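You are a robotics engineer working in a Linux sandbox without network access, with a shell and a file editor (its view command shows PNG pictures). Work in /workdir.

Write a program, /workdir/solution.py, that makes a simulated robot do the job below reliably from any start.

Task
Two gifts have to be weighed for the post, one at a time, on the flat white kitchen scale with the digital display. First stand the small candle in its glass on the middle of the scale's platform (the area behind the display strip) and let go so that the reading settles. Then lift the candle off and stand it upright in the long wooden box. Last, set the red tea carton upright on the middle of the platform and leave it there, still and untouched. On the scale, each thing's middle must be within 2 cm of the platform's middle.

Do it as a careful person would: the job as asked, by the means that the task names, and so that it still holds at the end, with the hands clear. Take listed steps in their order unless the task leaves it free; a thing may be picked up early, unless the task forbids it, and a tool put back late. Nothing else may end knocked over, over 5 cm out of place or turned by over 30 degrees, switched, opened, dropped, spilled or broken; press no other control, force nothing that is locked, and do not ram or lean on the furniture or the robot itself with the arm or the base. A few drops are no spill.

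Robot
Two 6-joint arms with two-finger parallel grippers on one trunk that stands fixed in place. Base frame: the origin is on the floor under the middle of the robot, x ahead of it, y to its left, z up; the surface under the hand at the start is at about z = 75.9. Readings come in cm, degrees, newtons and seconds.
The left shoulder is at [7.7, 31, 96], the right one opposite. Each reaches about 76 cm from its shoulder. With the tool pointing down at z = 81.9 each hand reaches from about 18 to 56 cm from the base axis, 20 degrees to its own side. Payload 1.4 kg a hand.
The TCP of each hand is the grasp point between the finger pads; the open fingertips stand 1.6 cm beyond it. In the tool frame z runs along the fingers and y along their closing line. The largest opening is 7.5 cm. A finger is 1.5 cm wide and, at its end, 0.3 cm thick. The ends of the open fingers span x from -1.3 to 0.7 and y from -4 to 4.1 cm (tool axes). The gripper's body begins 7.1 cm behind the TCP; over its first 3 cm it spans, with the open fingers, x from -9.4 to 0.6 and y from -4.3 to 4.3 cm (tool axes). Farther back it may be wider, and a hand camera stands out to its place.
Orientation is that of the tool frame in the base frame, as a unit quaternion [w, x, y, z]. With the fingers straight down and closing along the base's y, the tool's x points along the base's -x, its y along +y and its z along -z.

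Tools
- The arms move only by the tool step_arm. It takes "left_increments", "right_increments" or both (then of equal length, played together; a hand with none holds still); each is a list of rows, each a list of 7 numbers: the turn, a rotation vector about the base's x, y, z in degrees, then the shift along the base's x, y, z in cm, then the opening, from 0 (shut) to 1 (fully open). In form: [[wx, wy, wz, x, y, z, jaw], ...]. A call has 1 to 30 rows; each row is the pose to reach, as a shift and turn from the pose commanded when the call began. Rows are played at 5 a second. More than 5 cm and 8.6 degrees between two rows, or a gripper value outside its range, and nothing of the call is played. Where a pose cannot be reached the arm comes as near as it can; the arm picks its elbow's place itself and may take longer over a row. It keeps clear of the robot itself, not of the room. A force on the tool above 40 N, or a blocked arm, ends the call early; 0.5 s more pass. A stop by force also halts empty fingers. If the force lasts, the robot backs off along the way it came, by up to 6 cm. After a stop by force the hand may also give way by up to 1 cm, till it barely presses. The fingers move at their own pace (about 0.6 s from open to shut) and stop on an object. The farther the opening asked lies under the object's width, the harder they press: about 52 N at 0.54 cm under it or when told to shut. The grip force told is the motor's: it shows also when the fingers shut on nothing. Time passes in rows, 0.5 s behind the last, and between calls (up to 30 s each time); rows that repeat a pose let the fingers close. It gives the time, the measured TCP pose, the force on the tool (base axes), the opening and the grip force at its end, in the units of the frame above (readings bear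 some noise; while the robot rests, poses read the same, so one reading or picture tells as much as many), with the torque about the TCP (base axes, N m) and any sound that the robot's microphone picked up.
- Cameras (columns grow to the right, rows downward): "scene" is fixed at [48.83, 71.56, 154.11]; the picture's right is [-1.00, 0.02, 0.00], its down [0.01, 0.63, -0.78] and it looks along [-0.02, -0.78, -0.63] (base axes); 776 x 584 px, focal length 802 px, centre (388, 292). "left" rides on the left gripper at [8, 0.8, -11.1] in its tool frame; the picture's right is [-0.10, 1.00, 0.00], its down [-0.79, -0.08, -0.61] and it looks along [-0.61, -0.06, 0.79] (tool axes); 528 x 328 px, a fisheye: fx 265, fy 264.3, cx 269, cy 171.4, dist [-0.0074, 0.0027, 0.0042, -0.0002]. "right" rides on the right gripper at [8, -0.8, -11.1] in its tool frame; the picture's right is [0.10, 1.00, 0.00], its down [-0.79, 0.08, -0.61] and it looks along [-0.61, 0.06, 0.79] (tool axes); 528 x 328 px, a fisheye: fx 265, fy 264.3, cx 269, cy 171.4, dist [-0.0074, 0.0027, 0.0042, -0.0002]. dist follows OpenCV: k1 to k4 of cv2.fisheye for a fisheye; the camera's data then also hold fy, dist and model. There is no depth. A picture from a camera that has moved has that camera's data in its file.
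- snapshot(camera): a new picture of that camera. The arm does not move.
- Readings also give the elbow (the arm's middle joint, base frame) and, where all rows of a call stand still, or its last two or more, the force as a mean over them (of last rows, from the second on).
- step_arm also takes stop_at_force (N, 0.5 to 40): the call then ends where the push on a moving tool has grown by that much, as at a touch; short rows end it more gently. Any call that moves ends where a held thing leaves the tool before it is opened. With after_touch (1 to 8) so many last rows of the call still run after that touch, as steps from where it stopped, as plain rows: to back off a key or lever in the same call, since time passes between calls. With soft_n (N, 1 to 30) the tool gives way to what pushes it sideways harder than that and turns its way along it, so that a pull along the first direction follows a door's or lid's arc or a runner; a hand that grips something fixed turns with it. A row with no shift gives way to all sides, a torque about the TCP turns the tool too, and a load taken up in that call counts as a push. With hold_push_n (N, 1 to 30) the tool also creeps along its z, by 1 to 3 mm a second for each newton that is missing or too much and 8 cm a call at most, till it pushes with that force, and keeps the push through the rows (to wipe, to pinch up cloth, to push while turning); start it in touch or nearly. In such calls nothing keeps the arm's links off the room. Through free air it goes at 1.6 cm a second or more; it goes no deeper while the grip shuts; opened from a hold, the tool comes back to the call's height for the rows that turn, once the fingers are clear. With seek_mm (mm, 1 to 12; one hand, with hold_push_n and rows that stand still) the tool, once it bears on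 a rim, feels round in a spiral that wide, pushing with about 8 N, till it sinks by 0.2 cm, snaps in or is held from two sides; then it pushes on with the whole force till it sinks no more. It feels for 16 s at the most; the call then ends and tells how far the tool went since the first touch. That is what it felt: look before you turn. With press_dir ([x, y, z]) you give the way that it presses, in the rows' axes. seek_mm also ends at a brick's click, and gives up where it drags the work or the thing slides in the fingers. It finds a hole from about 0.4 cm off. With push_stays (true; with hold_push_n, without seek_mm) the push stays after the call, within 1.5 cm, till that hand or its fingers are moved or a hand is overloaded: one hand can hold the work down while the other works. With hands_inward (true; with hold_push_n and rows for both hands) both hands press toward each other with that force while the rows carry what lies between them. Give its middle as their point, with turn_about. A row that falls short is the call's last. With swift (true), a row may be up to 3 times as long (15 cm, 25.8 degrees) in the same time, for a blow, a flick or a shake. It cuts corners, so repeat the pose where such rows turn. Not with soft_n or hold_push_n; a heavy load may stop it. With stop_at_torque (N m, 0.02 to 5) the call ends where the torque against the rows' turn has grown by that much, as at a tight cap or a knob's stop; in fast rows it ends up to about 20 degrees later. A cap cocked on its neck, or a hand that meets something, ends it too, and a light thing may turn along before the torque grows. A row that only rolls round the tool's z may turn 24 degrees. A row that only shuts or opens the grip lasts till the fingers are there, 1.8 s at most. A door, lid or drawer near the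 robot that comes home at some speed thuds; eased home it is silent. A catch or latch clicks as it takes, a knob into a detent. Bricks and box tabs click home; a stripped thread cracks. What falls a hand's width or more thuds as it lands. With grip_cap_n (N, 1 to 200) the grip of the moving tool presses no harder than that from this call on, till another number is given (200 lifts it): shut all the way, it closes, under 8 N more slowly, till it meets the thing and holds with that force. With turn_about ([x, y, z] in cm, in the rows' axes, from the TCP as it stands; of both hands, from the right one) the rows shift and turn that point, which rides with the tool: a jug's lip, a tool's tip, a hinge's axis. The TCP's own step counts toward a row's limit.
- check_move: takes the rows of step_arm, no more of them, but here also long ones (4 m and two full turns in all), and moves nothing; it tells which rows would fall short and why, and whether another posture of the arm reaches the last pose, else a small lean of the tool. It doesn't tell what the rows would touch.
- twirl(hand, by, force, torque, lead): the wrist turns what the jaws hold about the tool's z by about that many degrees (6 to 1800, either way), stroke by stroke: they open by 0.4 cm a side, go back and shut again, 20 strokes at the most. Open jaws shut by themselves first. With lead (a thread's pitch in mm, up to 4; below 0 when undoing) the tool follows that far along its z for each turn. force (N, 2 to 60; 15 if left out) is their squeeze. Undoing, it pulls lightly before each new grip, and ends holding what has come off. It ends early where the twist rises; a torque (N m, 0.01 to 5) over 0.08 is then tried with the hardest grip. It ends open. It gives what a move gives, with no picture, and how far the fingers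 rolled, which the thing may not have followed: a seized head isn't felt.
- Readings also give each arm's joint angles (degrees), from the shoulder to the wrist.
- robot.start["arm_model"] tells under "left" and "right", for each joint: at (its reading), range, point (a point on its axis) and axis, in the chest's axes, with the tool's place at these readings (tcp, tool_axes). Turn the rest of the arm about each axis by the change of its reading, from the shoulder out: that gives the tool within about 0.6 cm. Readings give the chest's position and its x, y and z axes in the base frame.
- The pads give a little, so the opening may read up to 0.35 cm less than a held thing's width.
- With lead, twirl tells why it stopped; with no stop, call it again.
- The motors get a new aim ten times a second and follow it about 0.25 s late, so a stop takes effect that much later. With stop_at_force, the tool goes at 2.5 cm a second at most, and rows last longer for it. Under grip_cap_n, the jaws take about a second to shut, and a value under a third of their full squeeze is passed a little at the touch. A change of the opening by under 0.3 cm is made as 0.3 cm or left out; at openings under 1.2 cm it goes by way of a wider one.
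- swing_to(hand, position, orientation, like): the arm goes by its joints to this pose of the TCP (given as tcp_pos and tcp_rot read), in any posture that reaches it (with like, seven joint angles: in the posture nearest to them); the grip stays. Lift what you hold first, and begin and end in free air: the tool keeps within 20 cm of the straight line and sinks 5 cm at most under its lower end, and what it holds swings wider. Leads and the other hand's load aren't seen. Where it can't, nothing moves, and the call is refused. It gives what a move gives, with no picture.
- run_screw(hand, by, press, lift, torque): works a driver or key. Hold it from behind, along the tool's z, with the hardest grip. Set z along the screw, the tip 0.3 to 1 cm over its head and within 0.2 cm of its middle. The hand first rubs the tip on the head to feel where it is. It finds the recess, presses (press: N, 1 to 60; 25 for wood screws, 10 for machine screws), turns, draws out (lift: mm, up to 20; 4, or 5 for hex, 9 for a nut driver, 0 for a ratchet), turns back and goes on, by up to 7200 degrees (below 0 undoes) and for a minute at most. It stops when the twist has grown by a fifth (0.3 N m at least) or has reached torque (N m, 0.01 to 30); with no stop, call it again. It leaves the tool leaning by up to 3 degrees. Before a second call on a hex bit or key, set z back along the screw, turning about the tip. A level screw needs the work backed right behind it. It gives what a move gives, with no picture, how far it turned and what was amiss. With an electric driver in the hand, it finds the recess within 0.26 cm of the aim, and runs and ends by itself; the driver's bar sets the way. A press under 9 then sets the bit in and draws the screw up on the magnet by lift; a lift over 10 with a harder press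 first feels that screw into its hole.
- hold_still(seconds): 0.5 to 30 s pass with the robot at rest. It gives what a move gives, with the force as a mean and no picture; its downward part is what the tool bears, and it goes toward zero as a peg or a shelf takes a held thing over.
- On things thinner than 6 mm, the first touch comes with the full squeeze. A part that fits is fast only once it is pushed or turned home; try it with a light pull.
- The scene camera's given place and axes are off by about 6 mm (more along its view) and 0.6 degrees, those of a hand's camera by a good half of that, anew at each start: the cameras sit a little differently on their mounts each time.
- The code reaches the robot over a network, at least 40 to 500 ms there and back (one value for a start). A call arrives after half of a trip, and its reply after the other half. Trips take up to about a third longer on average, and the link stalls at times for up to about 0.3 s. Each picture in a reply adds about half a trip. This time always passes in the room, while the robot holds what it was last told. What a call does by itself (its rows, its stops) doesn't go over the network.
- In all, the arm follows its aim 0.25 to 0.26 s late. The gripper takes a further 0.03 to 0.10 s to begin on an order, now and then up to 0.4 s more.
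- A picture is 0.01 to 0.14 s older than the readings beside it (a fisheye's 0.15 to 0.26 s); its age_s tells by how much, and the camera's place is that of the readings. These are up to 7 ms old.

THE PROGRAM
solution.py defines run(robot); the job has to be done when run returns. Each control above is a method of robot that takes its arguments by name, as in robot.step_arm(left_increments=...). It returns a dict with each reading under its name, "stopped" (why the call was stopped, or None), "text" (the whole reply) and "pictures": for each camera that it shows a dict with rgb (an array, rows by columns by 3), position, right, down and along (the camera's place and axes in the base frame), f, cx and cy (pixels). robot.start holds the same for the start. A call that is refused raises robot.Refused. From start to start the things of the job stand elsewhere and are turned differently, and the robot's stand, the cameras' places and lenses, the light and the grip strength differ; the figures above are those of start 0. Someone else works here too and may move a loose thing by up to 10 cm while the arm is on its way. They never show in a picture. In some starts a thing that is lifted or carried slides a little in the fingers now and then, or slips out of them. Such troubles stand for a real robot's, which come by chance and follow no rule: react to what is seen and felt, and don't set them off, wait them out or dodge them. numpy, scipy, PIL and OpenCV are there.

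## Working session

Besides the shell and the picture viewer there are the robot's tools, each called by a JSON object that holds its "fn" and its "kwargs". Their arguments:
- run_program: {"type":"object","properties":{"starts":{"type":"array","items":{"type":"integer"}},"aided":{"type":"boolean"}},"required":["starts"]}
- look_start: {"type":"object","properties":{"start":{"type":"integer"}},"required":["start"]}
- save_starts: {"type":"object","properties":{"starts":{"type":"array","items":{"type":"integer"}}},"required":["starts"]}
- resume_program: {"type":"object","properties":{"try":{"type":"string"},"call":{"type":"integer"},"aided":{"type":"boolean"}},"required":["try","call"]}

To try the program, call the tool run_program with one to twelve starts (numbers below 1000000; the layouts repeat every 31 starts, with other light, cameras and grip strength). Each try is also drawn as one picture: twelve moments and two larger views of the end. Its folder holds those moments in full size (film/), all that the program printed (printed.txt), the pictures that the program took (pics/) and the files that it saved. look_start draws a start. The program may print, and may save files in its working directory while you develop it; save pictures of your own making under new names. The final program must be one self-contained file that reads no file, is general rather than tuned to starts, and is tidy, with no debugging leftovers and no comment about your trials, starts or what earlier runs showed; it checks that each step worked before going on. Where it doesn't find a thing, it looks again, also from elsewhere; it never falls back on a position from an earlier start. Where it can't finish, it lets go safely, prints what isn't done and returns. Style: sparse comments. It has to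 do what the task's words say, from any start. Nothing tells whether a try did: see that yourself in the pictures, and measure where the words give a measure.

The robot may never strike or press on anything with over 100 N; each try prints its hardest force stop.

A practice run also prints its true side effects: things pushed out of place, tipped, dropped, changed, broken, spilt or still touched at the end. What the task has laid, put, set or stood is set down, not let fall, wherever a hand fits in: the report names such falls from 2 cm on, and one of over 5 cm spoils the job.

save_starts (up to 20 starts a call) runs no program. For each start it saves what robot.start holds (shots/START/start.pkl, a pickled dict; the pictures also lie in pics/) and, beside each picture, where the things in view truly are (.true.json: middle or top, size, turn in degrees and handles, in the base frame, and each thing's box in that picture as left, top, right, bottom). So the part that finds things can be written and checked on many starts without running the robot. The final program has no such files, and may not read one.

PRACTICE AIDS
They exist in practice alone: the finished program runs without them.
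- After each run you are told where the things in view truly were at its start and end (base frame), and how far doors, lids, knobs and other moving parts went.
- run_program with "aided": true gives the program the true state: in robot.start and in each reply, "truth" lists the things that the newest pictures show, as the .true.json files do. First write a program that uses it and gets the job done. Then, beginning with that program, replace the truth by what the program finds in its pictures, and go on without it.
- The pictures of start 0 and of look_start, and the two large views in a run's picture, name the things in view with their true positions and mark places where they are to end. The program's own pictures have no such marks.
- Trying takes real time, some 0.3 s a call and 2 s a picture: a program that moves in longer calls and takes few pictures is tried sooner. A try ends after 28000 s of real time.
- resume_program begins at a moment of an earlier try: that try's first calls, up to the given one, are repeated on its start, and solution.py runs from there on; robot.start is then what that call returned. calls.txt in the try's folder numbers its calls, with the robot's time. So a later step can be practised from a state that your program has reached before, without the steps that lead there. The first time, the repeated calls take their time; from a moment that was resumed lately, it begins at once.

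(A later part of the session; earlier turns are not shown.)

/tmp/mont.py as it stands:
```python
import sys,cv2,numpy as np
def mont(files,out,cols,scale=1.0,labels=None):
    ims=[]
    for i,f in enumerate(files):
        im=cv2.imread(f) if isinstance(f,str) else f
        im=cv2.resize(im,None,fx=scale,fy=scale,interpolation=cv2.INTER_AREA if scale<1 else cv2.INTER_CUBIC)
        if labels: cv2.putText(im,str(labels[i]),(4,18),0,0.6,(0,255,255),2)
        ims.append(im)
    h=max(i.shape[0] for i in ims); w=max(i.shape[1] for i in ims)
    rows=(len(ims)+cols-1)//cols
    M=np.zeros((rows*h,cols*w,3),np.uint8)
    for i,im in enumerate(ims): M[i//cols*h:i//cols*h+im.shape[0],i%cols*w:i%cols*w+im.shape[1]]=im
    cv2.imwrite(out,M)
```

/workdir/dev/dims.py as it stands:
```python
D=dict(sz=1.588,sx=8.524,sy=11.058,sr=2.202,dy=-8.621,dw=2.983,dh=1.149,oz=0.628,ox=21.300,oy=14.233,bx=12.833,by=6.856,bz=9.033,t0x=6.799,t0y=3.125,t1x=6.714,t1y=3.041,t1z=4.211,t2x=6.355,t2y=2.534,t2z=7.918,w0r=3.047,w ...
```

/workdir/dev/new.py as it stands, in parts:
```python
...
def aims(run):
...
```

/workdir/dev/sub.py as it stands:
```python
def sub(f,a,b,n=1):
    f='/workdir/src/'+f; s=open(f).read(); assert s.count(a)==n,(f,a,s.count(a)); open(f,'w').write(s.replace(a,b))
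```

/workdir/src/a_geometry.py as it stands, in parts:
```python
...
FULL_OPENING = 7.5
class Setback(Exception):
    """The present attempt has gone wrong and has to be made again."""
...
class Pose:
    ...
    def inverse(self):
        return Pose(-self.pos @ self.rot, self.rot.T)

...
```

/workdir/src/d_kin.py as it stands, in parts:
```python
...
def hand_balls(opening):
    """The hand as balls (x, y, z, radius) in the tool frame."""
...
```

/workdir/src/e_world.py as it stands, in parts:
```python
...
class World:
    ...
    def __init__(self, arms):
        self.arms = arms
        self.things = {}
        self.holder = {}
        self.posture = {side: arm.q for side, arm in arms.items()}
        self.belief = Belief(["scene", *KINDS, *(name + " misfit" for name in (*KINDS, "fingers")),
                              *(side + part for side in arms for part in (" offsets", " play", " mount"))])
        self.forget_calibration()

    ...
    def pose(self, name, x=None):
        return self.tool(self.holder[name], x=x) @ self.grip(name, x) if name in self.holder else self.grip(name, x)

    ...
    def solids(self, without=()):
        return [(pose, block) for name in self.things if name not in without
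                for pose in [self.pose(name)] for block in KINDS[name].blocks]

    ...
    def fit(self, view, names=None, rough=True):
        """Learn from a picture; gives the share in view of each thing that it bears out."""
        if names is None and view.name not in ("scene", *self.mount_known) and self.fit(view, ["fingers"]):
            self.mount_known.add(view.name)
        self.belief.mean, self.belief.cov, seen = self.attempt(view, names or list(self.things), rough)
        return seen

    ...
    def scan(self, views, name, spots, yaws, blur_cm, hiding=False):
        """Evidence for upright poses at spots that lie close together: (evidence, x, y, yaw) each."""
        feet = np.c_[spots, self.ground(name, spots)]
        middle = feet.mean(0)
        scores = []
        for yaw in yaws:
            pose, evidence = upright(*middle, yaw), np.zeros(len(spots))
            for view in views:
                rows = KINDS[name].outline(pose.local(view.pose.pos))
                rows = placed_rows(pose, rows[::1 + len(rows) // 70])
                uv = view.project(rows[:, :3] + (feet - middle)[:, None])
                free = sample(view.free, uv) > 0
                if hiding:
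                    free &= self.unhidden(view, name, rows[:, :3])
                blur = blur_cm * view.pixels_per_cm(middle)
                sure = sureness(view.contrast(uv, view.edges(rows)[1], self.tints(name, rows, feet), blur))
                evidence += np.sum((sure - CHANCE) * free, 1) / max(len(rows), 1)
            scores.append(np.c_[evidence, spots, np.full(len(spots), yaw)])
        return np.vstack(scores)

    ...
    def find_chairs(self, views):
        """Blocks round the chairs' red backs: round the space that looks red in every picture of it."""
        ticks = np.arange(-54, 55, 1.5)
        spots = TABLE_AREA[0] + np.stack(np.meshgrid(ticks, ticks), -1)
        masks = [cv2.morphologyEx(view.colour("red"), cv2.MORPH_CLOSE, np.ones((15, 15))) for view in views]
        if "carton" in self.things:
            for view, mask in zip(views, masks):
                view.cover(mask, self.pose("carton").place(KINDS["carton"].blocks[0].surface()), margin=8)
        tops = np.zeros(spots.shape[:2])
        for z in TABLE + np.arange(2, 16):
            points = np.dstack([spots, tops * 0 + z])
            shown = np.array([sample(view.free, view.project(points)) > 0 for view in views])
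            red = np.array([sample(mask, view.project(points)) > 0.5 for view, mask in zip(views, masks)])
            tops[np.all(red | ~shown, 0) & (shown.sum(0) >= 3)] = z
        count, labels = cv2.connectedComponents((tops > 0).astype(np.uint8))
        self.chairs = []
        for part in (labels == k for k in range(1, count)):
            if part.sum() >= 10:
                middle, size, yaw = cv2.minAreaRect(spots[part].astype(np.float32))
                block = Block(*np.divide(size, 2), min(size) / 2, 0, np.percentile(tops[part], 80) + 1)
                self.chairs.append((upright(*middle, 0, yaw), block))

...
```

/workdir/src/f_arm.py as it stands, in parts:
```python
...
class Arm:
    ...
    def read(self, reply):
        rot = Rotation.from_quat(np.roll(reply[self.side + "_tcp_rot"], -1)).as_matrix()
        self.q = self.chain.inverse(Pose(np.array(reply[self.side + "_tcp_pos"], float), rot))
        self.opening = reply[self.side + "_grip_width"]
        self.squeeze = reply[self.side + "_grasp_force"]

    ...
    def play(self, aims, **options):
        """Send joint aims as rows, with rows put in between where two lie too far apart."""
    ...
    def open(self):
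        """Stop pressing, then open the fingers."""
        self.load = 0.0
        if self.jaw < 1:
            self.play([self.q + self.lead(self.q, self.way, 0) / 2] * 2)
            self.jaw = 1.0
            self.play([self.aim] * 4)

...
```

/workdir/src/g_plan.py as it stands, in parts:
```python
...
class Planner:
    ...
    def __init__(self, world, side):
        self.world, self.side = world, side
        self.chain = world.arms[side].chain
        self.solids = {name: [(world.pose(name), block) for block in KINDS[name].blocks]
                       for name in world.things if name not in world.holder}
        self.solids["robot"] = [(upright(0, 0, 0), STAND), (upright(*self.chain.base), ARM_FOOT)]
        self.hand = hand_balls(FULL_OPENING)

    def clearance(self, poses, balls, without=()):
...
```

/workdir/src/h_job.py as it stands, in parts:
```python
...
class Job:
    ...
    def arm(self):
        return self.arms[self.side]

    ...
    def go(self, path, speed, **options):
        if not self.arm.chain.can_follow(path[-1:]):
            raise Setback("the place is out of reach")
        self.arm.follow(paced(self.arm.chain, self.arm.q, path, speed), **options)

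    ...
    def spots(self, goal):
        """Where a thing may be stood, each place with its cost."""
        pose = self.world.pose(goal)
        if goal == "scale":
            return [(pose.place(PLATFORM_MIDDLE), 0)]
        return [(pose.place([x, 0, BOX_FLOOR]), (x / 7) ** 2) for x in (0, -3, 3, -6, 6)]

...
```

```bash
cd /workdir; python3 - <<'E'
exec(open('/workdir/dev/sub.py').read())
sub('e_world.py','''            if part.sum() >= 10:
                middle, size, yaw = cv2.minAreaRect(spots[part].astype(np.float32))
''','''            middle, size, yaw = cv2.minAreaRect(spots[part].astype(np.float32))
            if max(size) > 12:
''')
sub('e_world.py','''        self.holder = {}
''','''        self.holder = {}
        self.chairs = []
''')
sub('e_world.py','''        for view in views:
            self.fit(view)

    def in_view''','''        for view in views:
            self.fit(view)
        self.find_chairs(views)

    def in_view''')
sub('g_plan.py','''        self.hand = hand_balls(FULL_OPENING)
''','''        self.solids["chairs"] = world.chairs
        self.hand = hand_balls(FULL_OPENING)
''')
E
cat > /tmp/drop.py <<'E'
import random
DROPPED = set()
_hover = Job.hover
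def hover(self, name, spots):
    key = len(self.left_to_do)
    if key in DROPPED: return _hover(self, name, spots)
    DROPPED.add(key); go = self.go
    def cut(path, speed, **o):
        share = random.SystemRandom().uniform(0.1, 0.95)
        go(path[:max(1, int(len(path) * share))], speed, **o)
        self.arm.jaw = 1.0; self.arm.play([self.arm.aim] * 4)
        r = self.robot.snapshot(camera="scene"); t = TRUTH.get(name)
        print("DROP", name, "%.2f" % share, "from", self.world.pose(name).pos.round(1), "to", t and (t[0], t[2], t[3] == len(LOG) - 1))
        raise Setback("dropped")
    self.go = cut
    try: _hover(self, name, spots)
    finally: del self.go
Job.hover = hover
E
dev/build.sh /tmp/drop.py; cat /tmp/p2.py | head -30; python3 /tmp/p2.py 22 17 1 26 2>&1 | tail -20
```

```text
exec(open('/workdir/dev/new.py').read())
VERBOSE=False
ims=[]
for s in map(int,sys.argv[1:]):
    st=start_of(s); w=fake_world(st); T=shot_truth(s); put_truth(w,T)
    if 'box' not in T: print(s,'no box'); continue
    im=np.full((420,400,3),255,np.uint8); f=lambda p:(int(200-p[1]*3.5),int(400-(p[0]-5)*4))
    for pose,b in w.solids():
        cv2.polylines(im,[np.array([f(pose.place([b.x+x*b.half_x,b.y+y*b.half_y,0])) for x,y in((1,1),(1,-1),(-1,-1),(-1,1))])],True,(150,150,150))
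    for k,(name,goal) in enumerate((('candle','scale'),('candle','box'),('carton','scale'))):
        sp=goal_spots(w,goal); g=plan_move(w,name,sp)
        if g is None: print(s,name,goal,'NONE'); w.stand(name,upright(*sp[0][0])); continue
        stop=g.stop(name,w.pose(name)); arm=w.arms[g.side]; arm.q=arm.chain.inverse(stop.pose); w.attach(name,g.side)
        arm.q=arm.chain.inverse(stop.pose.shifted(1.5*UP+stop.away))
        P=Planner(w,g.side); held=w.grip(name); pl=P.placing(name,sp,held); spot=pl.pose.place(held.pos); t=time.time()
        try: path=P.carry(name,pl.pose.shifted(UP*P.height_to_clear(spot)))
        except NoWay: print(s,name,goal,'NOWAY'); w.stand(name,pl.pose@held); continue
        t=time.time()-t; path=paced(arm.chain,arm.q,path,CALM); poses=[w.tool(g.side,q) for q in path]; feet=np.array([p.place(held.pos) for p in poses])
        gaps=P.clearance(poses,np.vstack([P.hand,load_balls(name,held)]))
        print(s,name,goal,g.side,g.pitch,g.hold,"sl %.1f"%arm.chain.slack(arm.chain.inverse(stop.pose)),'%.1fs gap %.1f'%(t,gaps.min()),'h',' '.join('%.0f'%h for h in feet[:,2]-76))
        for p in feet: cv2.circle(im,f(p),int(1+(p[2]-76)/3),[(255,0,0),(0,150,0),(0,0,255)][k])
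        w.stand(name,pl.pose@held)
    cv2.putText(im,str(s),(5,20),0,.7,0); ims.append(im)
while len(ims)%4: ims.append(ims[0]*0)
cv2.imwrite('/tmp/v/a.png',np.vstack([np.hstack(ims[i:i+4]) for i in range(0,len(ims),4)]))
22 candle scale left 65 (5.2, 0.6) sl 1.7 1.9s gap 1.7 h 3 3 4 4 4 4 4 4 4 4 4 4 4 4 4 4 4 4 4 4 4 4 4 4 5
22 candle box right 25 (4.4, 0) sl 4.9 1.0s gap 1.8 h 4 4 4 4 4 4 4 6 7 9 10 11 11 11 11 11 11 11 11
22 carton scale right 40 (4.8, 0) sl 1.7 1.1s gap 2.2 h 2 2 2 2 3 4 4 4 4 4 4 4 4 5
17 candle scale right 50 (4.4, 0) sl 2.0 1.2s gap 2.1 h 3 3 3 3 3 4 4 4 4 4 4 4 4 4 5
17 candle box left 55 (5.2, 0) sl 12.3 1.2s gap 2.2 h 5 5 5 5 5 5 7 8 10 11 12 12 12 12 12 11 11 11 11 11 11 11
17 carton scale left 30 (4.8, 0) sl 8.0 1.0s gap 2.4 h 2 2 2 3 4 4 4 4 4 4 4 4 5
1 candle scale right 50 (4.4, 0) sl 2.0 1.2s gap 2.1 h 3 3 3 3 3 4 4 4 4 4 4 4 4 4 5
1 candle box left 45 (5.2, 0) sl 8.7 1.5s gap 2.0 h 4 4 4 4 4 4 4 4 4 4 5 6 8 9 11 11 11 11 11 11 11 11 11 11 11 11
1 carton scale left 30 (4.8, 0) sl 8.0 0.8s gap 2.4 h 2 2 2 3 4 4 4 4 4 4 4 4 5
26 candle scale left 60 (5.2, 0) sl 1.8 1.2s gap 1.5 h 3 3 4 4 4 4 4 5 5 5 5 5 5 5 5 5
26 candle box left 25 (4.4, 0) sl 2.3 1.0s gap 2.1 h 4 4 4 4 4 4 4 6 8 9 11 11 11 11 11 11 11 11
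26 carton scale right 40 (4.8, 0) sl 1.3 0.9s gap 2.3 h 2 2 2 2 4 4 4 4 4 4 4 4 4 5
```

{"fn": "run_program", "kwargs": {"starts": [17,22,0,2,4,6,9,10,12,13,14,20], "aided": true}}

```text
start 17: the program ran to its end; ended at 665 s after 188 calls; force stops 0; side effects: jar candle tipped; jar candle was dropped, not set down; jar candle was let fall 7 cm into its place; picture: runs/013_start17/film.png
truly, at the start (base frame, cm): jar candle middle [71.2, -16.8, 80.1], turned 135.0 degrees; kitchen scale pan top [57.1, 2.3, 77.8], turned -135.0 degrees; peg box top [70.6, 30.8, 76.7], turned 45.0 degrees; tea box middle [41.0, -9.9, 79.9], turned 135.0 degrees; kitchen scale tare button middle [45.9, 5.7, 77.9], slid to -0.0 (shut 0.0, open 0.2); kitchen scale middle [55.9, 3.5, 76.9], turned -135.0 degrees; table pepper shaker middle [60.0, -21.8, 81.0], turned 135.0 degrees; table salt shaker middle [63.3, -26.5, 81.0], turned 135.0 degrees
truly, at the end (base frame, cm): jar candle middle [74.4, 37.6, 80.0], turned 120.0 degrees; kitchen scale pan top [57.1, 2.3, 77.8], turned -135.0 degrees; peg box top [70.7, 30.8, 76.7], turned 44.0 degrees; tea box middle [41.0, -9.9, 79.9], turned 135.0 degrees
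truly, parts that move: kitchen scale tare button slides from 0 (shut) to 2 (open) mm: -0 at the start, -0 to -0 on the way, -0 at the end; table lamp switch turns from 0 (shut) to 50 (open) degrees: 50 at the start, 50 to 50 on the way, 50 at the end
DROP candle 0.25 from [ 68.4 -13.8  80.3] to (array([ 68.9, -13.8,  80.1]), 0, True)
Setback: dropped
DROP candle 0.75 from [66.4 21.6 87.7] to (array([74.4, 37.6, 80. ]), 92, True)
Setback: dropped
Setback: the candle is not where it was
Setback: the candle cannot be found
Setback: the candle cannot be found
Setback: the candle cannot be found
Giving up: the candle cannot be found
Not done: the candle in the box
Not done: the carton on the scale
calls 189 cpu 532

start 22: the program ran to its end; ended at 446 s after 196 calls; force stops 0; side effects: jar candle was dropped, not set down; jar candle was let fall 7 cm into its place; picture: runs/013_start22/film.png
truly, at the start (base frame, cm): jar candle middle [73.3, 7.6, 80.1], turned -135.0 degrees; kitchen scale pan top [54.4, -6.6, 77.8], turned -45.0 degrees; peg box top [32.0, 3.2, 76.7], turned 124.0 degrees; tea box middle [66.5, -22.6, 79.9], turned -135.0 degrees; peg box middle [32.0, 3.2, 80.5], turned 124.0 degrees; kitchen scale tare button middle [51.0, -17.8, 77.9], slid to -0.0 (shut 0.0, open 0.2); kitchen scale middle [53.2, -7.8, 76.9], turned -45.0 degrees
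truly, at the end (base frame, cm): jar candle middle [45.1, 5.2, 79.3], turned -175.0 degrees; kitchen scale pan top [54.4, -6.6, 77.8], turned -45.0 degrees; peg box top [32.0, 3.2, 76.7], turned 124.0 degrees; tea box middle [66.5, -22.6, 79.9], turned -135.0 degrees
truly, parts that move: kitchen scale tare button slides from 0 (shut) to 2 (open) mm: -0 at the start, -0 to -0 on the way, -0 at the end; table lamp switch turns from 0 (shut) to 50 (open) degrees: 50 at the start, 50 to 50 on the way, 50 at the end
Setback: the place is out of reach
DROP candle 0.63 from [66.4 -6.6 80.7] to (array([63.9, -5.6, 81.1]), 0, True)
Setback: dropped
DROP candle 0.58 from [46.   5.3 86.4] to (array([45.1,  5.2, 79.3]), 0, True)
Setback: dropped
Setback: the candle is not where it was
Setback: the candle is not where it was
Setback: the candle is not where it was
Setback: the candle is not where it was
Setback: the candle is not where it was
Setback: the candle is not where it was
Setback: the candle is not where it was
Setback: the candle is not where it was
Setback: the candle is not where it was
Giving up: the candle is not where it was
Not done: the candle in the box
Not done: the carton on the scale
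calls 197 cpu 193

start 0: the program ran to its end; ended at 324 s after 162 calls; force stops 0; side effects: none; picture: runs/013_start0/film.png
truly, at the start (base frame, cm): jar candle middle [73.3, 7.6, 80.1], turned -135.0 degrees; kitchen scale pan top [54.3, -6.5, 77.8], turned -45.0 degrees; peg box top [26.2, 8.8, 76.7], turned 95.0 degrees; tea box middle [66.5, -22.6, 79.9], turned -135.0 degrees; kitchen scale tare button middle [50.8, -17.7, 77.9], slid to -0.0 (shut 0.0, open 0.2); peg box middle [26.2, 8.8, 80.5], turned 95.0 degrees; kitchen scale middle [53.0, -7.8, 76.9], turned -45.0 degrees
truly, at the end (base frame, cm): jar candle middle [26.0, 9.0, 80.0], turned -126.0 degrees; kitchen scale pan top [54.3, -6.5, 77.8], turned -45.0 degrees; peg box top [26.2, 8.8, 76.7], turned 95.0 degrees; tea box middle [54.6, -6.5, 81.7], turned -155.0 degrees
truly, parts that move: kitchen scale tare button slides from 0 (shut) to 2 (open) mm: -0 at the start, -0 to -0 on the way, -0 at the end; table lamp switch turns from 0 (shut) to 50 (open) degrees: 50 at the start, 50 to 50 on the way, 50 at the end
Setback: something has been moved
DROP candle 0.12 from [71.1  5.5 80.8] to (array([70.5,  5.4, 80.1]), 0, True)
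Setback: dropped
DROP candle 0.27 from [49.4  0.8 80.6] to (array([49.9,  0.2, 81.1]), 0, True)
Setback: dropped
Setback: the arm fell short
calls 163 cpu 131

start 2: the program ran to its end; ended at 395 s after 171 calls; force stops 0; side effects: jar candle tipped; peg box is still touched; jar candle was let fall 5 cm into its place; picture: runs/013_start2/film.png
truly, at the start (base frame, cm): jar candle middle [73.3, 7.6, 80.1], turned -135.0 degrees; kitchen scale pan top [54.3, -6.5, 77.8], turned -45.0 degrees; peg box top [31.1, 2.1, 76.7], turned -140.0 degrees; tea box middle [66.5, -22.6, 79.9], turned -135.0 degrees; kitchen scale tare button middle [50.8, -17.7, 77.9], slid to -0.0 (shut 0.0, open 0.2); kitchen scale middle [53.0, -7.8, 76.9], turned -45.0 degrees; peg box middle [31.1, 2.1, 80.5], turned -140.0 degrees
truly, at the end (base frame, cm): jar candle middle [42.6, -0.4, 79.3], turned -148.0 degrees; kitchen scale pan top [54.3, -6.5, 77.8], turned -45.0 degrees; peg box top [30.2, 3.1, 76.7], turned -136.0 degrees; tea box middle [66.5, -22.6, 79.9], turned -135.0 degrees
truly, parts that move: kitchen scale tare button slides from 0 (shut) to 2 (open) mm: -0 at the start, -0 to -0 on the way, -0 at the end; table lamp switch turns from 0 (shut) to 50 (open) degrees: 50 at the start, 50 to 50 on the way, 50 at the end
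DROP candle 0.85 from [57.6 -6.  80. ] to (array([57.6, -6.1, 81.1]), 0, True)
Setback: dropped
DROP candle 0.41 from [45.4 -3.1 83.2] to (array([43.1, -0.5, 79.3]), 92, True)
Setback: dropped
Setback: the candle is not where it was
Setback: the candle is not where it was
Setback: the candle is not where it was
Setback: the candle is not where it was
Setback: the candle is not where it was
Setback: the candle is not where it was
Setback: stopped in row 7 (left hand): the held thing left the tool; the commanded pose is now the measured one
Setback: the candle is not where it was
Setback: the candle is not where it was
Giving up: the candle is not where it was
Not done: the candle in the box
Not done: the carton on the scale
calls 172 cpu 206

start 4: the program ran to its end; ended at 387 s after 161 calls; force stops 0; side effects: jar candle was dropped, not set down; jar candle was let fall 6 cm into its place; picture: runs/013_start4/film.png
truly, at the start (base frame, cm): jar candle middle [76.9, 11.1, 80.1], turned -135.0 degrees; kitchen scale pan top [57.8, -3.0, 77.8], turned -45.0 degrees; peg box top [31.2, 11.6, 76.7], turned -29.0 degrees; tea box middle [70.0, -19.1, 79.9], turned -135.0 degrees; peg box middle [31.2, 11.6, 80.5], turned -29.0 degrees; kitchen scale tare button middle [54.4, -14.2, 77.9], slid to -0.0 (shut 0.0, open 0.2); kitchen scale middle [56.6, -4.2, 76.9], turned -45.0 degrees; wad of napkins middle [76.2, 22.7, 83.6], turned -95.0 degrees; wad of napkins middle [77.9, 22.2, 84.0], turned -95.0 degrees; napkin holder middle [77.1, 22.6, 81.8], turned -95.0 degrees
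truly, at the end (base frame, cm): jar candle middle [47.3, 3.2, 80.1], turned -167.0 degrees; kitchen scale pan top [57.8, -3.0, 77.8], turned -45.0 degrees; tea box middle [70.0, -19.1, 79.9], turned -135.0 degrees
truly, parts that move: kitchen scale tare button slides from 0 (shut) to 2 (open) mm: -0 at the start, -0 to -0 on the way, -0 at the end; table lamp switch turns from 0 (shut) to 50 (open) degrees: 50 at the start, 50 to 50 on the way, 50 at the end
DROP candle 0.29 from [74.1  4.6 81. ] to (array([73.7,  5.2, 80.1]), 0, True)
Setback: dropped
DROP candle 0.39 from [48.1  1.6 83.6] to (array([47.3,  3.2, 80.2]), 19, True)
Setback: dropped
Setback: the candle is not where it was
Setback: the candle is not where it was
Setback: the candle is not where it was
Setback: the candle is not where it was
Setback: the candle is not where it was
Setback: the candle is not where it was
Setback: the candle is not where it was
Setback: the candle is not where it was
Setback: the candle is not where it was
Giving up: the candle is not where it was
Not done: the candle in the box
Not done: the carton on the scale
calls 162 cpu 208

start 6: the program ran to its end; ended at 270 s after 128 calls; force stops 0; side effects: none; picture: runs/013_start6/film.png
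truly, at the start (base frame, cm): jar candle middle [73.3, 7.6, 80.1], turned -135.0 degrees; kitchen scale pan top [54.3, -6.5, 77.8], turned -45.0 degrees; peg box top [30.5, 2.1, 76.7], turned 47.0 degrees; tea box middle [66.5, -22.6, 79.9], turned -135.0 degrees; kitchen scale tare button middle [50.8, -17.7, 77.9], slid to -0.0 (shut 0.0, open 0.2); peg box middle [30.5, 2.1, 80.5], turned 47.0 degrees; kitchen scale middle [53.0, -7.8, 76.9], turned -45.0 degrees
truly, at the end (base frame, cm): jar candle middle [30.3, 2.2, 80.0], turned 157.0 degrees; kitchen scale pan top [54.3, -6.5, 77.8], turned -45.0 degrees; peg box top [30.5, 2.1, 76.7], turned 47.0 degrees; tea box middle [54.4, -6.5, 81.7], turned -154.0 degrees
truly, parts that move: kitchen scale tare button slides from 0 (shut) to 2 (open) mm: -0 at the start, -0 to -0 on the way, -0 at the end; table lamp switch turns from 0 (shut) to 50 (open) degrees: 50 at the start, 50 to 50 on the way, 50 at the end
Setback: something has been moved
DROP candle 0.93 from [54.6 -6.  81.4] to (array([54.6, -5.6, 81.1]), 0, True)
Setback: dropped
DROP candle 0.21 from [50.8 -4.2 81.9] to (array([49.5, -3.6, 81.1]), 0, True)
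Setback: dropped
DROP carton 0.15 from [ 65.3 -22.6  79.6] to (array([ 64.9, -22.6,  79.9]), 0, True)
Setback: dropped
calls 129 cpu 117

start 9: the program ran to its end; ended at 280 s after 132 calls; force stops 0; side effects: jar candle was dropped, not set down; jar candle was let fall 8 cm into its place; picture: runs/013_start9/film.png
truly, at the start (base frame, cm): jar candle middle [71.2, -16.8, 80.1], turned 135.0 degrees; kitchen scale pan top [57.1, 2.3, 77.8], turned -135.0 degrees; peg box top [70.6, 31.7, 76.7], turned -110.0 degrees; tea box middle [41.0, -9.9, 79.9], turned 135.0 degrees; kitchen scale tare button middle [45.9, 5.7, 77.9], slid to -0.0 (shut 0.0, open 0.2); kitchen scale middle [55.9, 3.5, 76.9], turned -135.0 degrees; peg box middle [70.6, 31.7, 80.5], turned -110.0 degrees; table pepper shaker middle [60.0, -21.8, 81.0], turned 135.0 degrees; table salt shaker middle [63.3, -26.5, 81.0], turned 135.0 degrees
truly, at the end (base frame, cm): jar candle middle [66.7, 24.0, 80.0], turned -175.0 degrees; peg box top [70.6, 31.8, 76.7], turned -110.0 degrees; tea box middle [57.1, 2.3, 81.7], turned 151.0 degrees
truly, parts that move: kitchen scale tare button slides from 0 (shut) to 2 (open) mm: -0 at the start, -0 to -0 on the way, -0 at the end; table lamp switch turns from 0 (shut) to 50 (open) degrees: 50 at the start, 50 to 50 on the way, 50 at the end
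DROP candle 0.25 from [ 68.5 -14.2  80.4] to (array([ 68.5, -14.8,  80.1]), 0, True)
Setback: dropped
Setback: something has been moved
DROP candle 0.79 from [67.  23.4 87.8] to (array([66.7, 24. , 80. ]), 0, True)
Setback: dropped
DROP carton 0.35 from [43.3 -6.4 78.5] to (array([43.9, -6.1, 79.9]), 0, True)
Setback: dropped
calls 133 cpu 115

start 10: the program ran to its end; ended at 324 s after 149 calls; force stops 0; side effects: jar candle tipped; jar candle was dropped, not set down; jar candle was let fall 8 cm into its place; picture: runs/013_start10/film.png
truly, at the start (base frame, cm): jar candle middle [71.2, -16.8, 80.1], turned 135.0 degrees; kitchen scale pan top [57.1, 2.3, 77.8], turned -135.0 degrees; tea box middle [41.0, -9.9, 79.9], turned 135.0 degrees; kitchen scale tare button middle [45.9, 5.7, 77.9], slid to -0.0 (shut 0.0, open 0.2); kitchen scale middle [55.9, 3.5, 76.9], turned -135.0 degrees
truly, at the end (base frame, cm): jar candle middle [76.5, 27.3, 80.0], turned 80.0 degrees; kitchen scale pan top [57.1, 2.3, 77.8], turned -135.0 degrees; tea box middle [41.0, -9.9, 79.9], turned 135.0 degrees
truly, parts that move: kitchen scale tare button slides from 0 (shut) to 2 (open) mm: -0 at the start, -0 to -0 on the way, -0 at the end; table lamp switch turns from 0 (shut) to 50 (open) degrees: 50 at the start, 50 to 50 on the way, 50 at the end
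DROP candle 0.74 from [61.  -1.6 81.7] to (array([59.1, -2.5, 81.1]), 0, True)
Setback: dropped
DROP candle 0.74 from [65.6 17.6 88. ] to (array([76.5, 27.3, 80. ]), 180, True)
Setback: dropped
Setback: the candle is not where it was
Setback: the candle is not where it was
Setback: the candle is not where it was
Setback: the candle is not where it was
Setback: the candle is not where it was
Setback: the candle is not where it was
Setback: the candle is not where it was
Setback: the candle is not where it was
Setback: the candle is not where it was
Giving up: the candle is not where it was
Not done: the candle in the box
Not done: the carton on the scale
calls 150 cpu 145

start 12: the program ran to its end; ended at 297 s after 146 calls; force stops 0; side effects: none; picture: runs/013_start12/film.png
truly, at the start (base frame, cm): jar candle middle [71.2, -16.8, 80.1], turned 135.0 degrees; kitchen scale pan top [57.1, 2.3, 77.8], turned -135.0 degrees; peg box top [70.9, 31.4, 76.7], turned -97.0 degrees; tea box middle [41.0, -9.9, 79.9], turned 135.0 degrees; table pepper shaker middle [60.0, -21.8, 81.0], turned 135.0 degrees; kitchen scale tare button middle [45.9, 5.7, 77.9], slid to -0.0 (shut 0.0, open 0.2); table salt shaker middle [63.3, -26.5, 81.0], turned 135.0 degrees; kitchen scale middle [55.9, 3.5, 76.9], turned -135.0 degrees; battery table lamp middle [72.8, -29.7, 89.8], turned 135.0 degrees; oval tray middle [74.2, -22.6, 76.4], turned -175.0 degrees
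truly, at the end (base frame, cm): jar candle middle [71.0, 28.5, 80.0], turned 162.0 degrees; kitchen scale pan top [57.1, 2.3, 77.8], turned -135.0 degrees; peg box top [70.9, 31.4, 76.7], turned -97.0 degrees; tea box middle [57.0, 2.4, 81.7], turned 152.0 degrees
truly, parts that move: kitchen scale tare button slides from 0 (shut) to 2 (open) mm: -0 at the start, -0 to -0 on the way, -0 at the end; table lamp switch turns from 0 (shut) to 50 (open) degrees: 50 at the start, 50 to 50 on the way, 50 at the end
DROP candle 0.28 from [ 67.5 -13.   79.2] to (array([ 67.2, -13.4,  80.1]), 0, True)
Setback: dropped
DROP candle 0.16 from [58.2  4.3 81.2] to (array([56.3,  4.6, 81.1]), 0, True)
Setback: dropped
DROP carton 0.68 from [50.8 -1.2 79.6] to (array([51.1, -1.4, 81.7]), 0, True)
Setback: dropped
calls 147 cpu 116

start 13: the program ran to its end; ended at 289 s after 148 calls; force stops 0; side effects: none; picture: runs/013_start13/film.png
truly, at the start (base frame, cm): jar candle middle [73.3, 7.6, 80.1], turned -135.0 degrees; kitchen scale pan top [54.3, -6.5, 77.8], turned -45.0 degrees; peg box top [32.0, 5.2, 76.7], turned 134.0 degrees; tea box middle [66.5, -22.6, 79.9], turned -135.0 degrees; peg box middle [32.0, 5.2, 80.5], turned 134.0 degrees; kitchen scale tare button middle [50.8, -17.7, 77.9], slid to -0.0 (shut 0.0, open 0.2); kitchen scale middle [53.0, -7.8, 76.9], turned -45.0 degrees; wad of napkins middle [72.7, 19.2, 83.6], turned -95.0 degrees; wad of napkins middle [74.3, 18.6, 84.0], turned -95.0 degrees; napkin holder middle [73.5, 19.1, 81.8], turned -95.0 degrees
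truly, at the end (base frame, cm): jar candle middle [31.7, 5.0, 80.0], turned -172.0 degrees; kitchen scale pan top [54.3, -6.5, 77.8], turned -45.0 degrees; tea box middle [54.6, -6.4, 81.7], turned -155.0 degrees
truly, parts that move: kitchen scale tare button slides from 0 (shut) to 2 (open) mm: -0 at the start, -0 to -0 on the way, -0 at the end; table lamp switch turns from 0 (shut) to 50 (open) degrees: 50 at the start, 50 to 50 on the way, 50 at the end
DROP candle 0.14 from [72.4  6.  80.4] to (array([71.5,  6.2, 80.1]), 0, True)
Setback: dropped
DROP candle 0.18 from [51.7 -7.5 80.7] to (array([50.2, -8.1, 81.1]), 0, True)
Setback: dropped
DROP carton 0.34 from [ 63.5 -19.2  79.6] to (array([ 63. , -19.9,  79.9]), 0, True)
Setback: dropped
calls 149 cpu 118

start 14: the program ran to its end; ended at 344 s after 143 calls; force stops 0; side effects: jar candle tipped; jar candle was dropped, not set down; jar candle was let fall 8 cm into its place; picture: runs/013_start14/film.png
truly, at the start (base frame, cm): jar candle middle [71.2, -16.8, 80.1], turned 135.0 degrees; kitchen scale pan top [57.1, 2.3, 77.8], turned -135.0 degrees; peg box top [68.8, 32.9, 76.7], turned -146.0 degrees; tea box middle [41.0, -9.9, 79.9], turned 135.0 degrees; kitchen scale tare button middle [45.9, 5.7, 77.9], slid to -0.0 (shut 0.0, open 0.2); kitchen scale middle [55.9, 3.5, 76.9], turned -135.0 degrees; table salt shaker middle [63.3, -26.5, 81.0], turned 135.0 degrees; table pepper shaker middle [60.0, -21.8, 81.0], turned 135.0 degrees
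truly, at the end (base frame, cm): jar candle middle [59.2, 15.8, 80.3], turned 155.0 degrees; kitchen scale pan top [57.1, 2.3, 77.8], turned -135.0 degrees; peg box top [69.2, 33.3, 76.7], turned -145.0 degrees; tea box middle [41.0, -9.9, 79.9], turned 135.0 degrees
truly, parts that move: kitchen scale tare button slides from 0 (shut) to 2 (open) mm: -0 at the start, -0 to -0 on the way, -0 at the end; table lamp switch turns from 0 (shut) to 50 (open) degrees: 50 at the start, 50 to 50 on the way, 50 at the end
DROP candle 0.66 from [63.  -3.5 82.2] to (array([62.2, -4.5, 81.1]), 0, True)
Setback: dropped
DROP candle 0.66 from [61.8 20.  88.3] to (array([59.2, 15.8, 80.3]), 65, True)
Setback: dropped
Setback: the candle is not where it was
Setback: the candle is not where it was
Setback: the candle is not where it was
Setback: the candle is not where it was
Setback: the candle is not where it was
Setback: the candle is not where it was
Setback: the candle is not where it was
Setback: the candle is not where it was
Setback: the candle is not where it was
Giving up: the candle is not where it was
Not done: the candle in the box
Not done: the carton on the scale
calls 144 cpu 160

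start 20: the program ran to its end; ended at 354 s after 156 calls; force stops 0; side effects: none; picture: runs/013_start20/film.png
truly, at the start (base frame, cm): jar candle middle [73.3, 7.6, 80.1], turned -135.0 degrees; kitchen scale pan top [54.3, -6.5, 77.8], turned -45.0 degrees; peg box top [30.0, 10.8, 76.7], turned 127.0 degrees; tea box middle [66.5, -22.6, 79.9], turned -135.0 degrees; peg box middle [30.0, 10.8, 80.5], turned 127.0 degrees; kitchen scale tare button middle [50.8, -17.7, 77.9], slid to -0.0 (shut 0.0, open 0.2); kitchen scale middle [53.0, -7.8, 76.9], turned -45.0 degrees; wad of napkins middle [72.7, 19.2, 83.6], turned -95.0 degrees
truly, at the end (base frame, cm): jar candle middle [30.0, 10.9, 80.0], turned -164.0 degrees; kitchen scale pan top [54.3, -6.5, 77.8], turned -45.0 degrees; peg box top [30.0, 10.8, 76.7], turned 127.0 degrees; tea box middle [54.3, -6.6, 81.7], turned -155.0 degrees
truly, parts that move: kitchen scale tare button slides from 0 (shut) to 2 (open) mm: -0 at the start, -0 to -0 on the way, -0 at the end; table lamp switch turns from 0 (shut) to 50 (open) degrees: 50 at the start, 50 to 50 on the way, 50 at the end
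DROP candle 0.26 from [70.6  1.8 81.6] to (array([70.2,  2.6, 80.1]), 0, True)
Setback: dropped
Setback: the arm fell short
Setback: the arm fell short
calls 157 cpu 119
```

```bash
cd /workdir; ls runs/009_start17 | grep -v "^v[0-9]"; for r in 0 20; do grep -A22 STOPPED runs/013_start$r/dev.txt | grep -iE "reach|short|STOPPED" | cut -c1-300; done; grep -B8 "out of reach" runs/013_start22/dev.txt | cut -c1-200 | head -12; echo; grep -vE "routes|^(left|right|chest)|     (scale|carton|box) " runs/013_start22/dev.txt | cut -c1-170 | grep -A22 "AGAIN dropped" | tail -21; python3 dev/ev.py runs/007* runs/008* runs/009* runs/010* runs/011* 2>/dev/null | grep -i -E "slip|left" | cut -c1-200 | head -30
```

```text
calls.txt
dev.txt
film
film.png
log.pkl
pics
printed.txt
solution.py
[129 t273] STOPPED time_s: 272.7
right hand out of reach, approached as far as the arm can: row 1 (row 1: the arm can't take that pose from this posture; short by 0.0 cm and 3.0 degrees)
[77 t197] STOPPED time_s: 196.6
right hand out of reach, approached as far as the arm can: row 1 (row 1: the arm can't take that pose from this posture; short by 0.0 cm and 3.0 degrees)
[119 t283] STOPPED time_s: 282.8
right hand out of reach, approached as far as the arm can: row 1 (row 1: the arm can't take that pose from this posture; short by 0.0 cm and 3.0 degrees)
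[26 t83] off [ 0.8  -0.22  2.96]
[27 t86]   follow left n=3 miss [ 0.02 -0.08  0.07] [ 1.  1. -1.  1. -1.  1.] [-0.02  0.09 -0.09  0.13  0.23  0.09] 7.5
[28 t86]  view 10 left tray:0.58/0.2 lamp:0.67/0.1 shaker:0.59/1.0 second:0.49/0.5 napkin:0.55/0.8 candle:0.57/1.0
[28 t86]     scale true [53.13 -7.87 76.9 ] tilt 0 err [ 0.81 -0.05  0.01] yaw -0.4 
[28 t86]     box true [32.   3.2 80.5] tilt 0 err [ 0.87  0.06 -0.01] yaw -0.7 
[28 t86]     carton true [ 66.5 -22.6  79.9] tilt 0 err [ 0.8  -0.24  0.01] yaw -0.6 
[28 t86]     candle true [73.3  7.6 80.1] tilt 0 err [ 1.3  -0.57  0.01] yaw 0.0 
[28 t86] off [0.8  0.06 2.95]
[28 t86] AGAIN the place is out of reach

[93 t213]  view 41 scene scale:0.87/0.3 box:0.62/0.7 carton:0.64/0.7 tray:0.77/0.7 lamp:0.61/0.7 shaker:0.88/1.0 second:0.90/1.0 napkin:0.47/1.0 candle:0.70/1.0
[93 t213]     candle true [45.1  5.2 79.3] tilt 0 err [ 0.71 -0.3   0.01] yaw 0.0 
[93 t213] plan candle (np.float64(0.08796261604408404), Grasp(side='right', yaw=np.float64(33.745588059433594), pitch=20, hold=(4.4, 0), slope=70))
[94 t224]   follow right n=4 miss [-0.03 -0.09  0.22] [ 1. -1.  1.  1. -1. -1.] [-0.09  0.53 -0.44  0.14 -0.46 -0.02] 7.5
[96 t224]  view 42 right scale:0.79/0.4 box:0.77/0.4 carton:0.73/0.4 tray:0.70/0.6 lamp:0.85/0.1 shaker:0.85/0.8 napkin:0.62/0.4 candle:0.66/0.4
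[96 t224]  view 43 scene scale:0.87/0.4 box:0.63/0.6 carton:0.67/0.9 tray:0.76/0.7 lamp:0.61/0.7 shaker:0.88/1.0 second:0.90/1.0 napkin:0.48/1.0 candle:0.69/1.0
[96 t224]     candle true [45.1  5.2 79.3] tilt 0 err [ 0.68 -0.32  0.02] yaw 0.0 
[96 t224] off [ 0.1   0.27 11.22]
[97 t228]   follow right n=9 miss [-0.16 -0.22  0.06] [-1.  1. -1. -1. -1. -1.] [ 0.01  0.62 -0.91  0.14 -0.13  0.08] 7.5
[98 t228]  view 44 right scale:0.80/0.3 box:0.78/0.4 carton:0.65/0.2 tray:0.75/0.5 lamp:0.85/0.1 shaker:0.88/0.6 napkin:0.65/0.2 candle:0.79/0.2
[98 t228]     candle true [45.1  5.2 79.3] tilt 0 err [ 0.75 -0.31  0.03] yaw 0.0 
[98 t228] off [-0.2  -0.01  6.22]
[99 t231]   follow right n=7 miss [-0.1  -0.19 -0.12] [-1.  1. -1. -1. -1. -1.] [ 0.05  0.37 -0.93  0.43 -0.04  0.24] 7.5
[100 t231]  view 45 right scale:0.75/0.2 box:0.78/0.3 carton:0.62/0.1 tray:0.72/0.4 lamp:0.80/0.1 shaker:0.87/0.7 napkin:0.61/0.1 candle:0.79/0.2
[100 t231]     candle true [45.1  5.2 79.3] tilt 0 err [ 0.74 -0.32  0.03] yaw 0.0 
[100 t231] off [-0.19  0.11  2.97]
[101 t234]   follow right n=6 miss [-0.05 -0.13 -0.04] [-1.  1. -1. -1. -1.  1.] [ 0.08 -0.03  0.05 -0.35  0.   -0.16] 7.5
[102 t234]  view 46 right scale:0.79/0.2 box:0.80/0.2 tray:0.72/0.3 shaker:0.74/1.0 second:0.87/0.5
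[102 t234]     candle true [45.1  5.2 79.3] tilt 0 err [ 0.74 -0.32  0.03] yaw 0.0 
[102 t234] AGAIN the candle is not where it was
[103 t238]   follow right n=12 miss [0.29 0.01 0.32] [ 1. -1. -1.  1.  1.  1.] [ 0.18  0.41 -0.14  0.57 -0.09  0.12] 7.5
   81 AGAIN stopped in row 6 (left hand): the held thing left the tool; the commanded pose is now the measured one
   77 AGAIN stopped in row 7 (right hand): the held thing left the tool; the commanded pose is now the measured one
   77 AGAIN stopped in row 6 (right hand): the held thing left the tool; the commanded pose is now the measured one
   53 AGAIN stopped in row 4 (right hand): the held thing left the tool; the commanded pose is now the measured one
   69 AGAIN stopped in row 7 (right hand): the held thing left the tool; the commanded pose is now the measured one
   84 AGAIN stopped in row 7 (left hand): the held thing left the tool; the commanded pose is now the measured one
   76 AGAIN stopped in row 6 (right hand): the held thing left the tool; the commanded pose is now the measured one
   50 AGAIN stopped in row 11 (left hand): the held thing left the tool; the commanded pose is now the measured one
   26 AGAIN stopped in row 7 (left hand): the held thing left the tool; the commanded pose is now the measured one
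   93 AGAIN stopped in row 6 (right hand): the held thing left the tool; the commanded pose is now the measured one
   110 AGAIN stopped in row 5 (right hand): the held thing left the tool; the commanded pose is now the measured one
   81 AGAIN stopped in row 6 (right hand): the held thing left the tool; the commanded pose is now the measured one
   26 AGAIN stopped in row 8 (left hand): the arm was blocked; the commanded pose is now the measured one
   150 AGAIN stopped in row 6 (left hand): the held thing left the tool; the commanded pose is now the measured one
   60 AGAIN stopped in row 1 (left hand): the force on the tool passed its limit at 40 N (the readings are from afte
   28 AGAIN stopped in row 12 (left hand): the arm was blocked; the commanded pose is now the measured one
   27 AGAIN stopped in row 8 (left hand): the held thing left the tool; the commanded pose is now the measured one
   32 AGAIN stopped in row 6 (left hand): the held thing left the tool; the commanded pose is now the measured one
```

```bash
cd /workdir; python3 - <<'E' 2>/dev/null
exec(open('/workdir/dev/new.py').read())
np.set_printoptions(precision=1)
for run,idx in (('013_start0',129),('013_start20',77)):
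  for i,s,c,P,m,r,later,L in aims(run):
    if idx-1<=i<=idx:
        print(run,i,s,'meas',c.inverse(m),r[s+'_joint angles'],r[s+'_grip_width'])
        if i==idx:
          for p in P[:5]+P[-1:]: print('     ',c.inverse(p),p.pos)
E
grep -vE "routes|^(left|right|chest)|     (scale|carton|box) " runs/013_start4/dev.txt | cut -c1-170 | grep -A16 "AGAIN dropped" | tail -16
```

```text
013_start0 128 right meas [16.7 43.7 80.9 17.8 79.6 -9.7] [16.8, 43.8, 0.0, 80.8, 18.0, 79.7, -9.7] 6.51
013_start0 129 right meas [16.7 44.  80.8 19.  79.7 -9.8] [16.7, 44.0, 0.0, 80.8, 19.0, 79.6, -9.8] 7.49
      [17.1 42.  81.2 16.3 80.4 -9.2] [ 58.6 -11.6  86.2]
      [17.1 42.  81.2 16.3 80.4 -9.2] [ 58.6 -11.6  86.2]
      [17.1 42.  81.2 16.3 80.4 -9.2] [ 58.6 -11.6  86.2]
      [17.1 42.  81.2 16.3 80.4 -9.2] [ 58.6 -11.6  86.2]
      [17.1 42.  81.2 16.3 80.4 -9.2] [ 58.6 -11.6  86.2]
      [17.1 42.  81.2 16.3 80.4 -9.2] [ 58.6 -11.6  86.2]
013_start20 76 right meas [25.7 44.7 72.6 39.3 89.9 -1.3] [25.7, 44.7, 0.0, 72.7, 39.2, 89.8, -1.3] 6.61
013_start20 77 right meas [25.7 45.1 72.9 40.2 89.8 -1.4] [25.7, 45.0, 0.0, 72.9, 40.1, 89.8, -1.3] 7.49
      [25.8 42.6 72.7 37.8 90.1 -1. ] [52.4 -7.7 86.9]
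      [25.8 42.6 72.7 37.8 90.1 -1. ] [52.4 -7.7 86.9]
      [25.8 42.6 72.7 37.8 90.1 -1. ] [52.4 -7.7 86.9]
      [25.8 42.6 72.7 37.8 90.1 -1. ] [52.4 -7.7 86.9]
      [25.8 42.6 72.7 37.8 90.1 -1. ] [52.4 -7.7 86.9]
      [25.8 42.6 72.7 37.8 90.1 -1. ] [52.4 -7.7 86.9]
[80 t174]  view 33 right scale:0.74/0.3 box:0.66/0.3 carton:0.67/0.4 tray:0.72/0.6 second:0.81/0.9 napkin:0.61/0.6 candle:0.37/0.9
[80 t174]  view 34 scene scale:0.79/0.7 box:0.72/0.9 carton:0.72/1.0 tray:0.57/0.7 lamp:0.69/0.6 shaker:0.89/1.0 second:0.84/1.0 napkin:0.56/1.0 candle:0.35/0.6
[80 t174]     candle true [47.3  3.2 80.2] tilt 19 err [-0.65  0.02 -0.9 ] yaw 0.0 
[80 t174] plan candle (np.float64(1.1223365638530851), Grasp(side='left', yaw=np.float64(-33.3725334865401), pitch=20, hold=(5.2, 0), slope=70))
[81 t190]   follow right n=24 miss [-0.03  0.3  -0.08] [-1. -1.  1.  1.  1. -1.] [-0.42  0.62 -0.72  0.14 -0.15  0.08] 7.49
[82 t195]   follow left n=20 miss [ 0.25 -0.01  0.28] [ 1.  1. -1. -1.  1.  1.] [ 0.15  0.    0.53 -0.06 -0.09 -0.15] 7.49
[84 t195]  view 35 left scale:0.66/0.6 box:0.74/0.3 carton:0.77/0.6 tray:0.52/0.5 lamp:0.70/0.9 napkin:0.66/0.9 candle:0.34/0.6
[84 t195]  view 36 scene scale:0.80/0.8 box:0.69/1.0 carton:0.72/1.0 tray:0.57/0.7 lamp:0.70/0.6 shaker:0.89/1.0 second:0.84/1.0 napkin:0.59/1.0 candle:0.39/0.6
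[84 t195]     candle true [47.3  3.2 80.1] tilt 19 err [-0.66 -0.08 -0.8 ] yaw 0.0 
[84 t195] off [ 0.37 -0.34 11.34]
[85 t198]   follow left n=9 miss [ 0.08 -0.12  0.12] [ 1.  1.  1. -1. -1. -1.] [-0.03  0.11  0.    0.27  0.15  0.27] 7.49
[86 t198]  view 37 left scale:0.71/0.4 box:0.76/0.3 carton:0.66/0.3 tray:0.72/0.2 lamp:0.71/0.8 napkin:0.66/0.7 candle:0.32/0.4
[86 t198]     candle true [47.3  3.2 80.1] tilt 19 err [-0.79 -0.09 -0.8 ] yaw 0.0 
[86 t198] off [ 0.29 -0.05  6.07]
[87 t201]   follow left n=6 miss [ 0.15 -0.09 -0.05] [ 1.  1. -1. -1.  1.  1.] [ 0.01 -0.13  0.01  0.48  0.09  0.33] 7.49
[88 t201]  view 38 left scale:0.75/0.3 box:0.75/0.3 carton:0.61/0.2 tray:0.69/0.2 lamp:0.68/0.6 napkin:0.67/0.5
```

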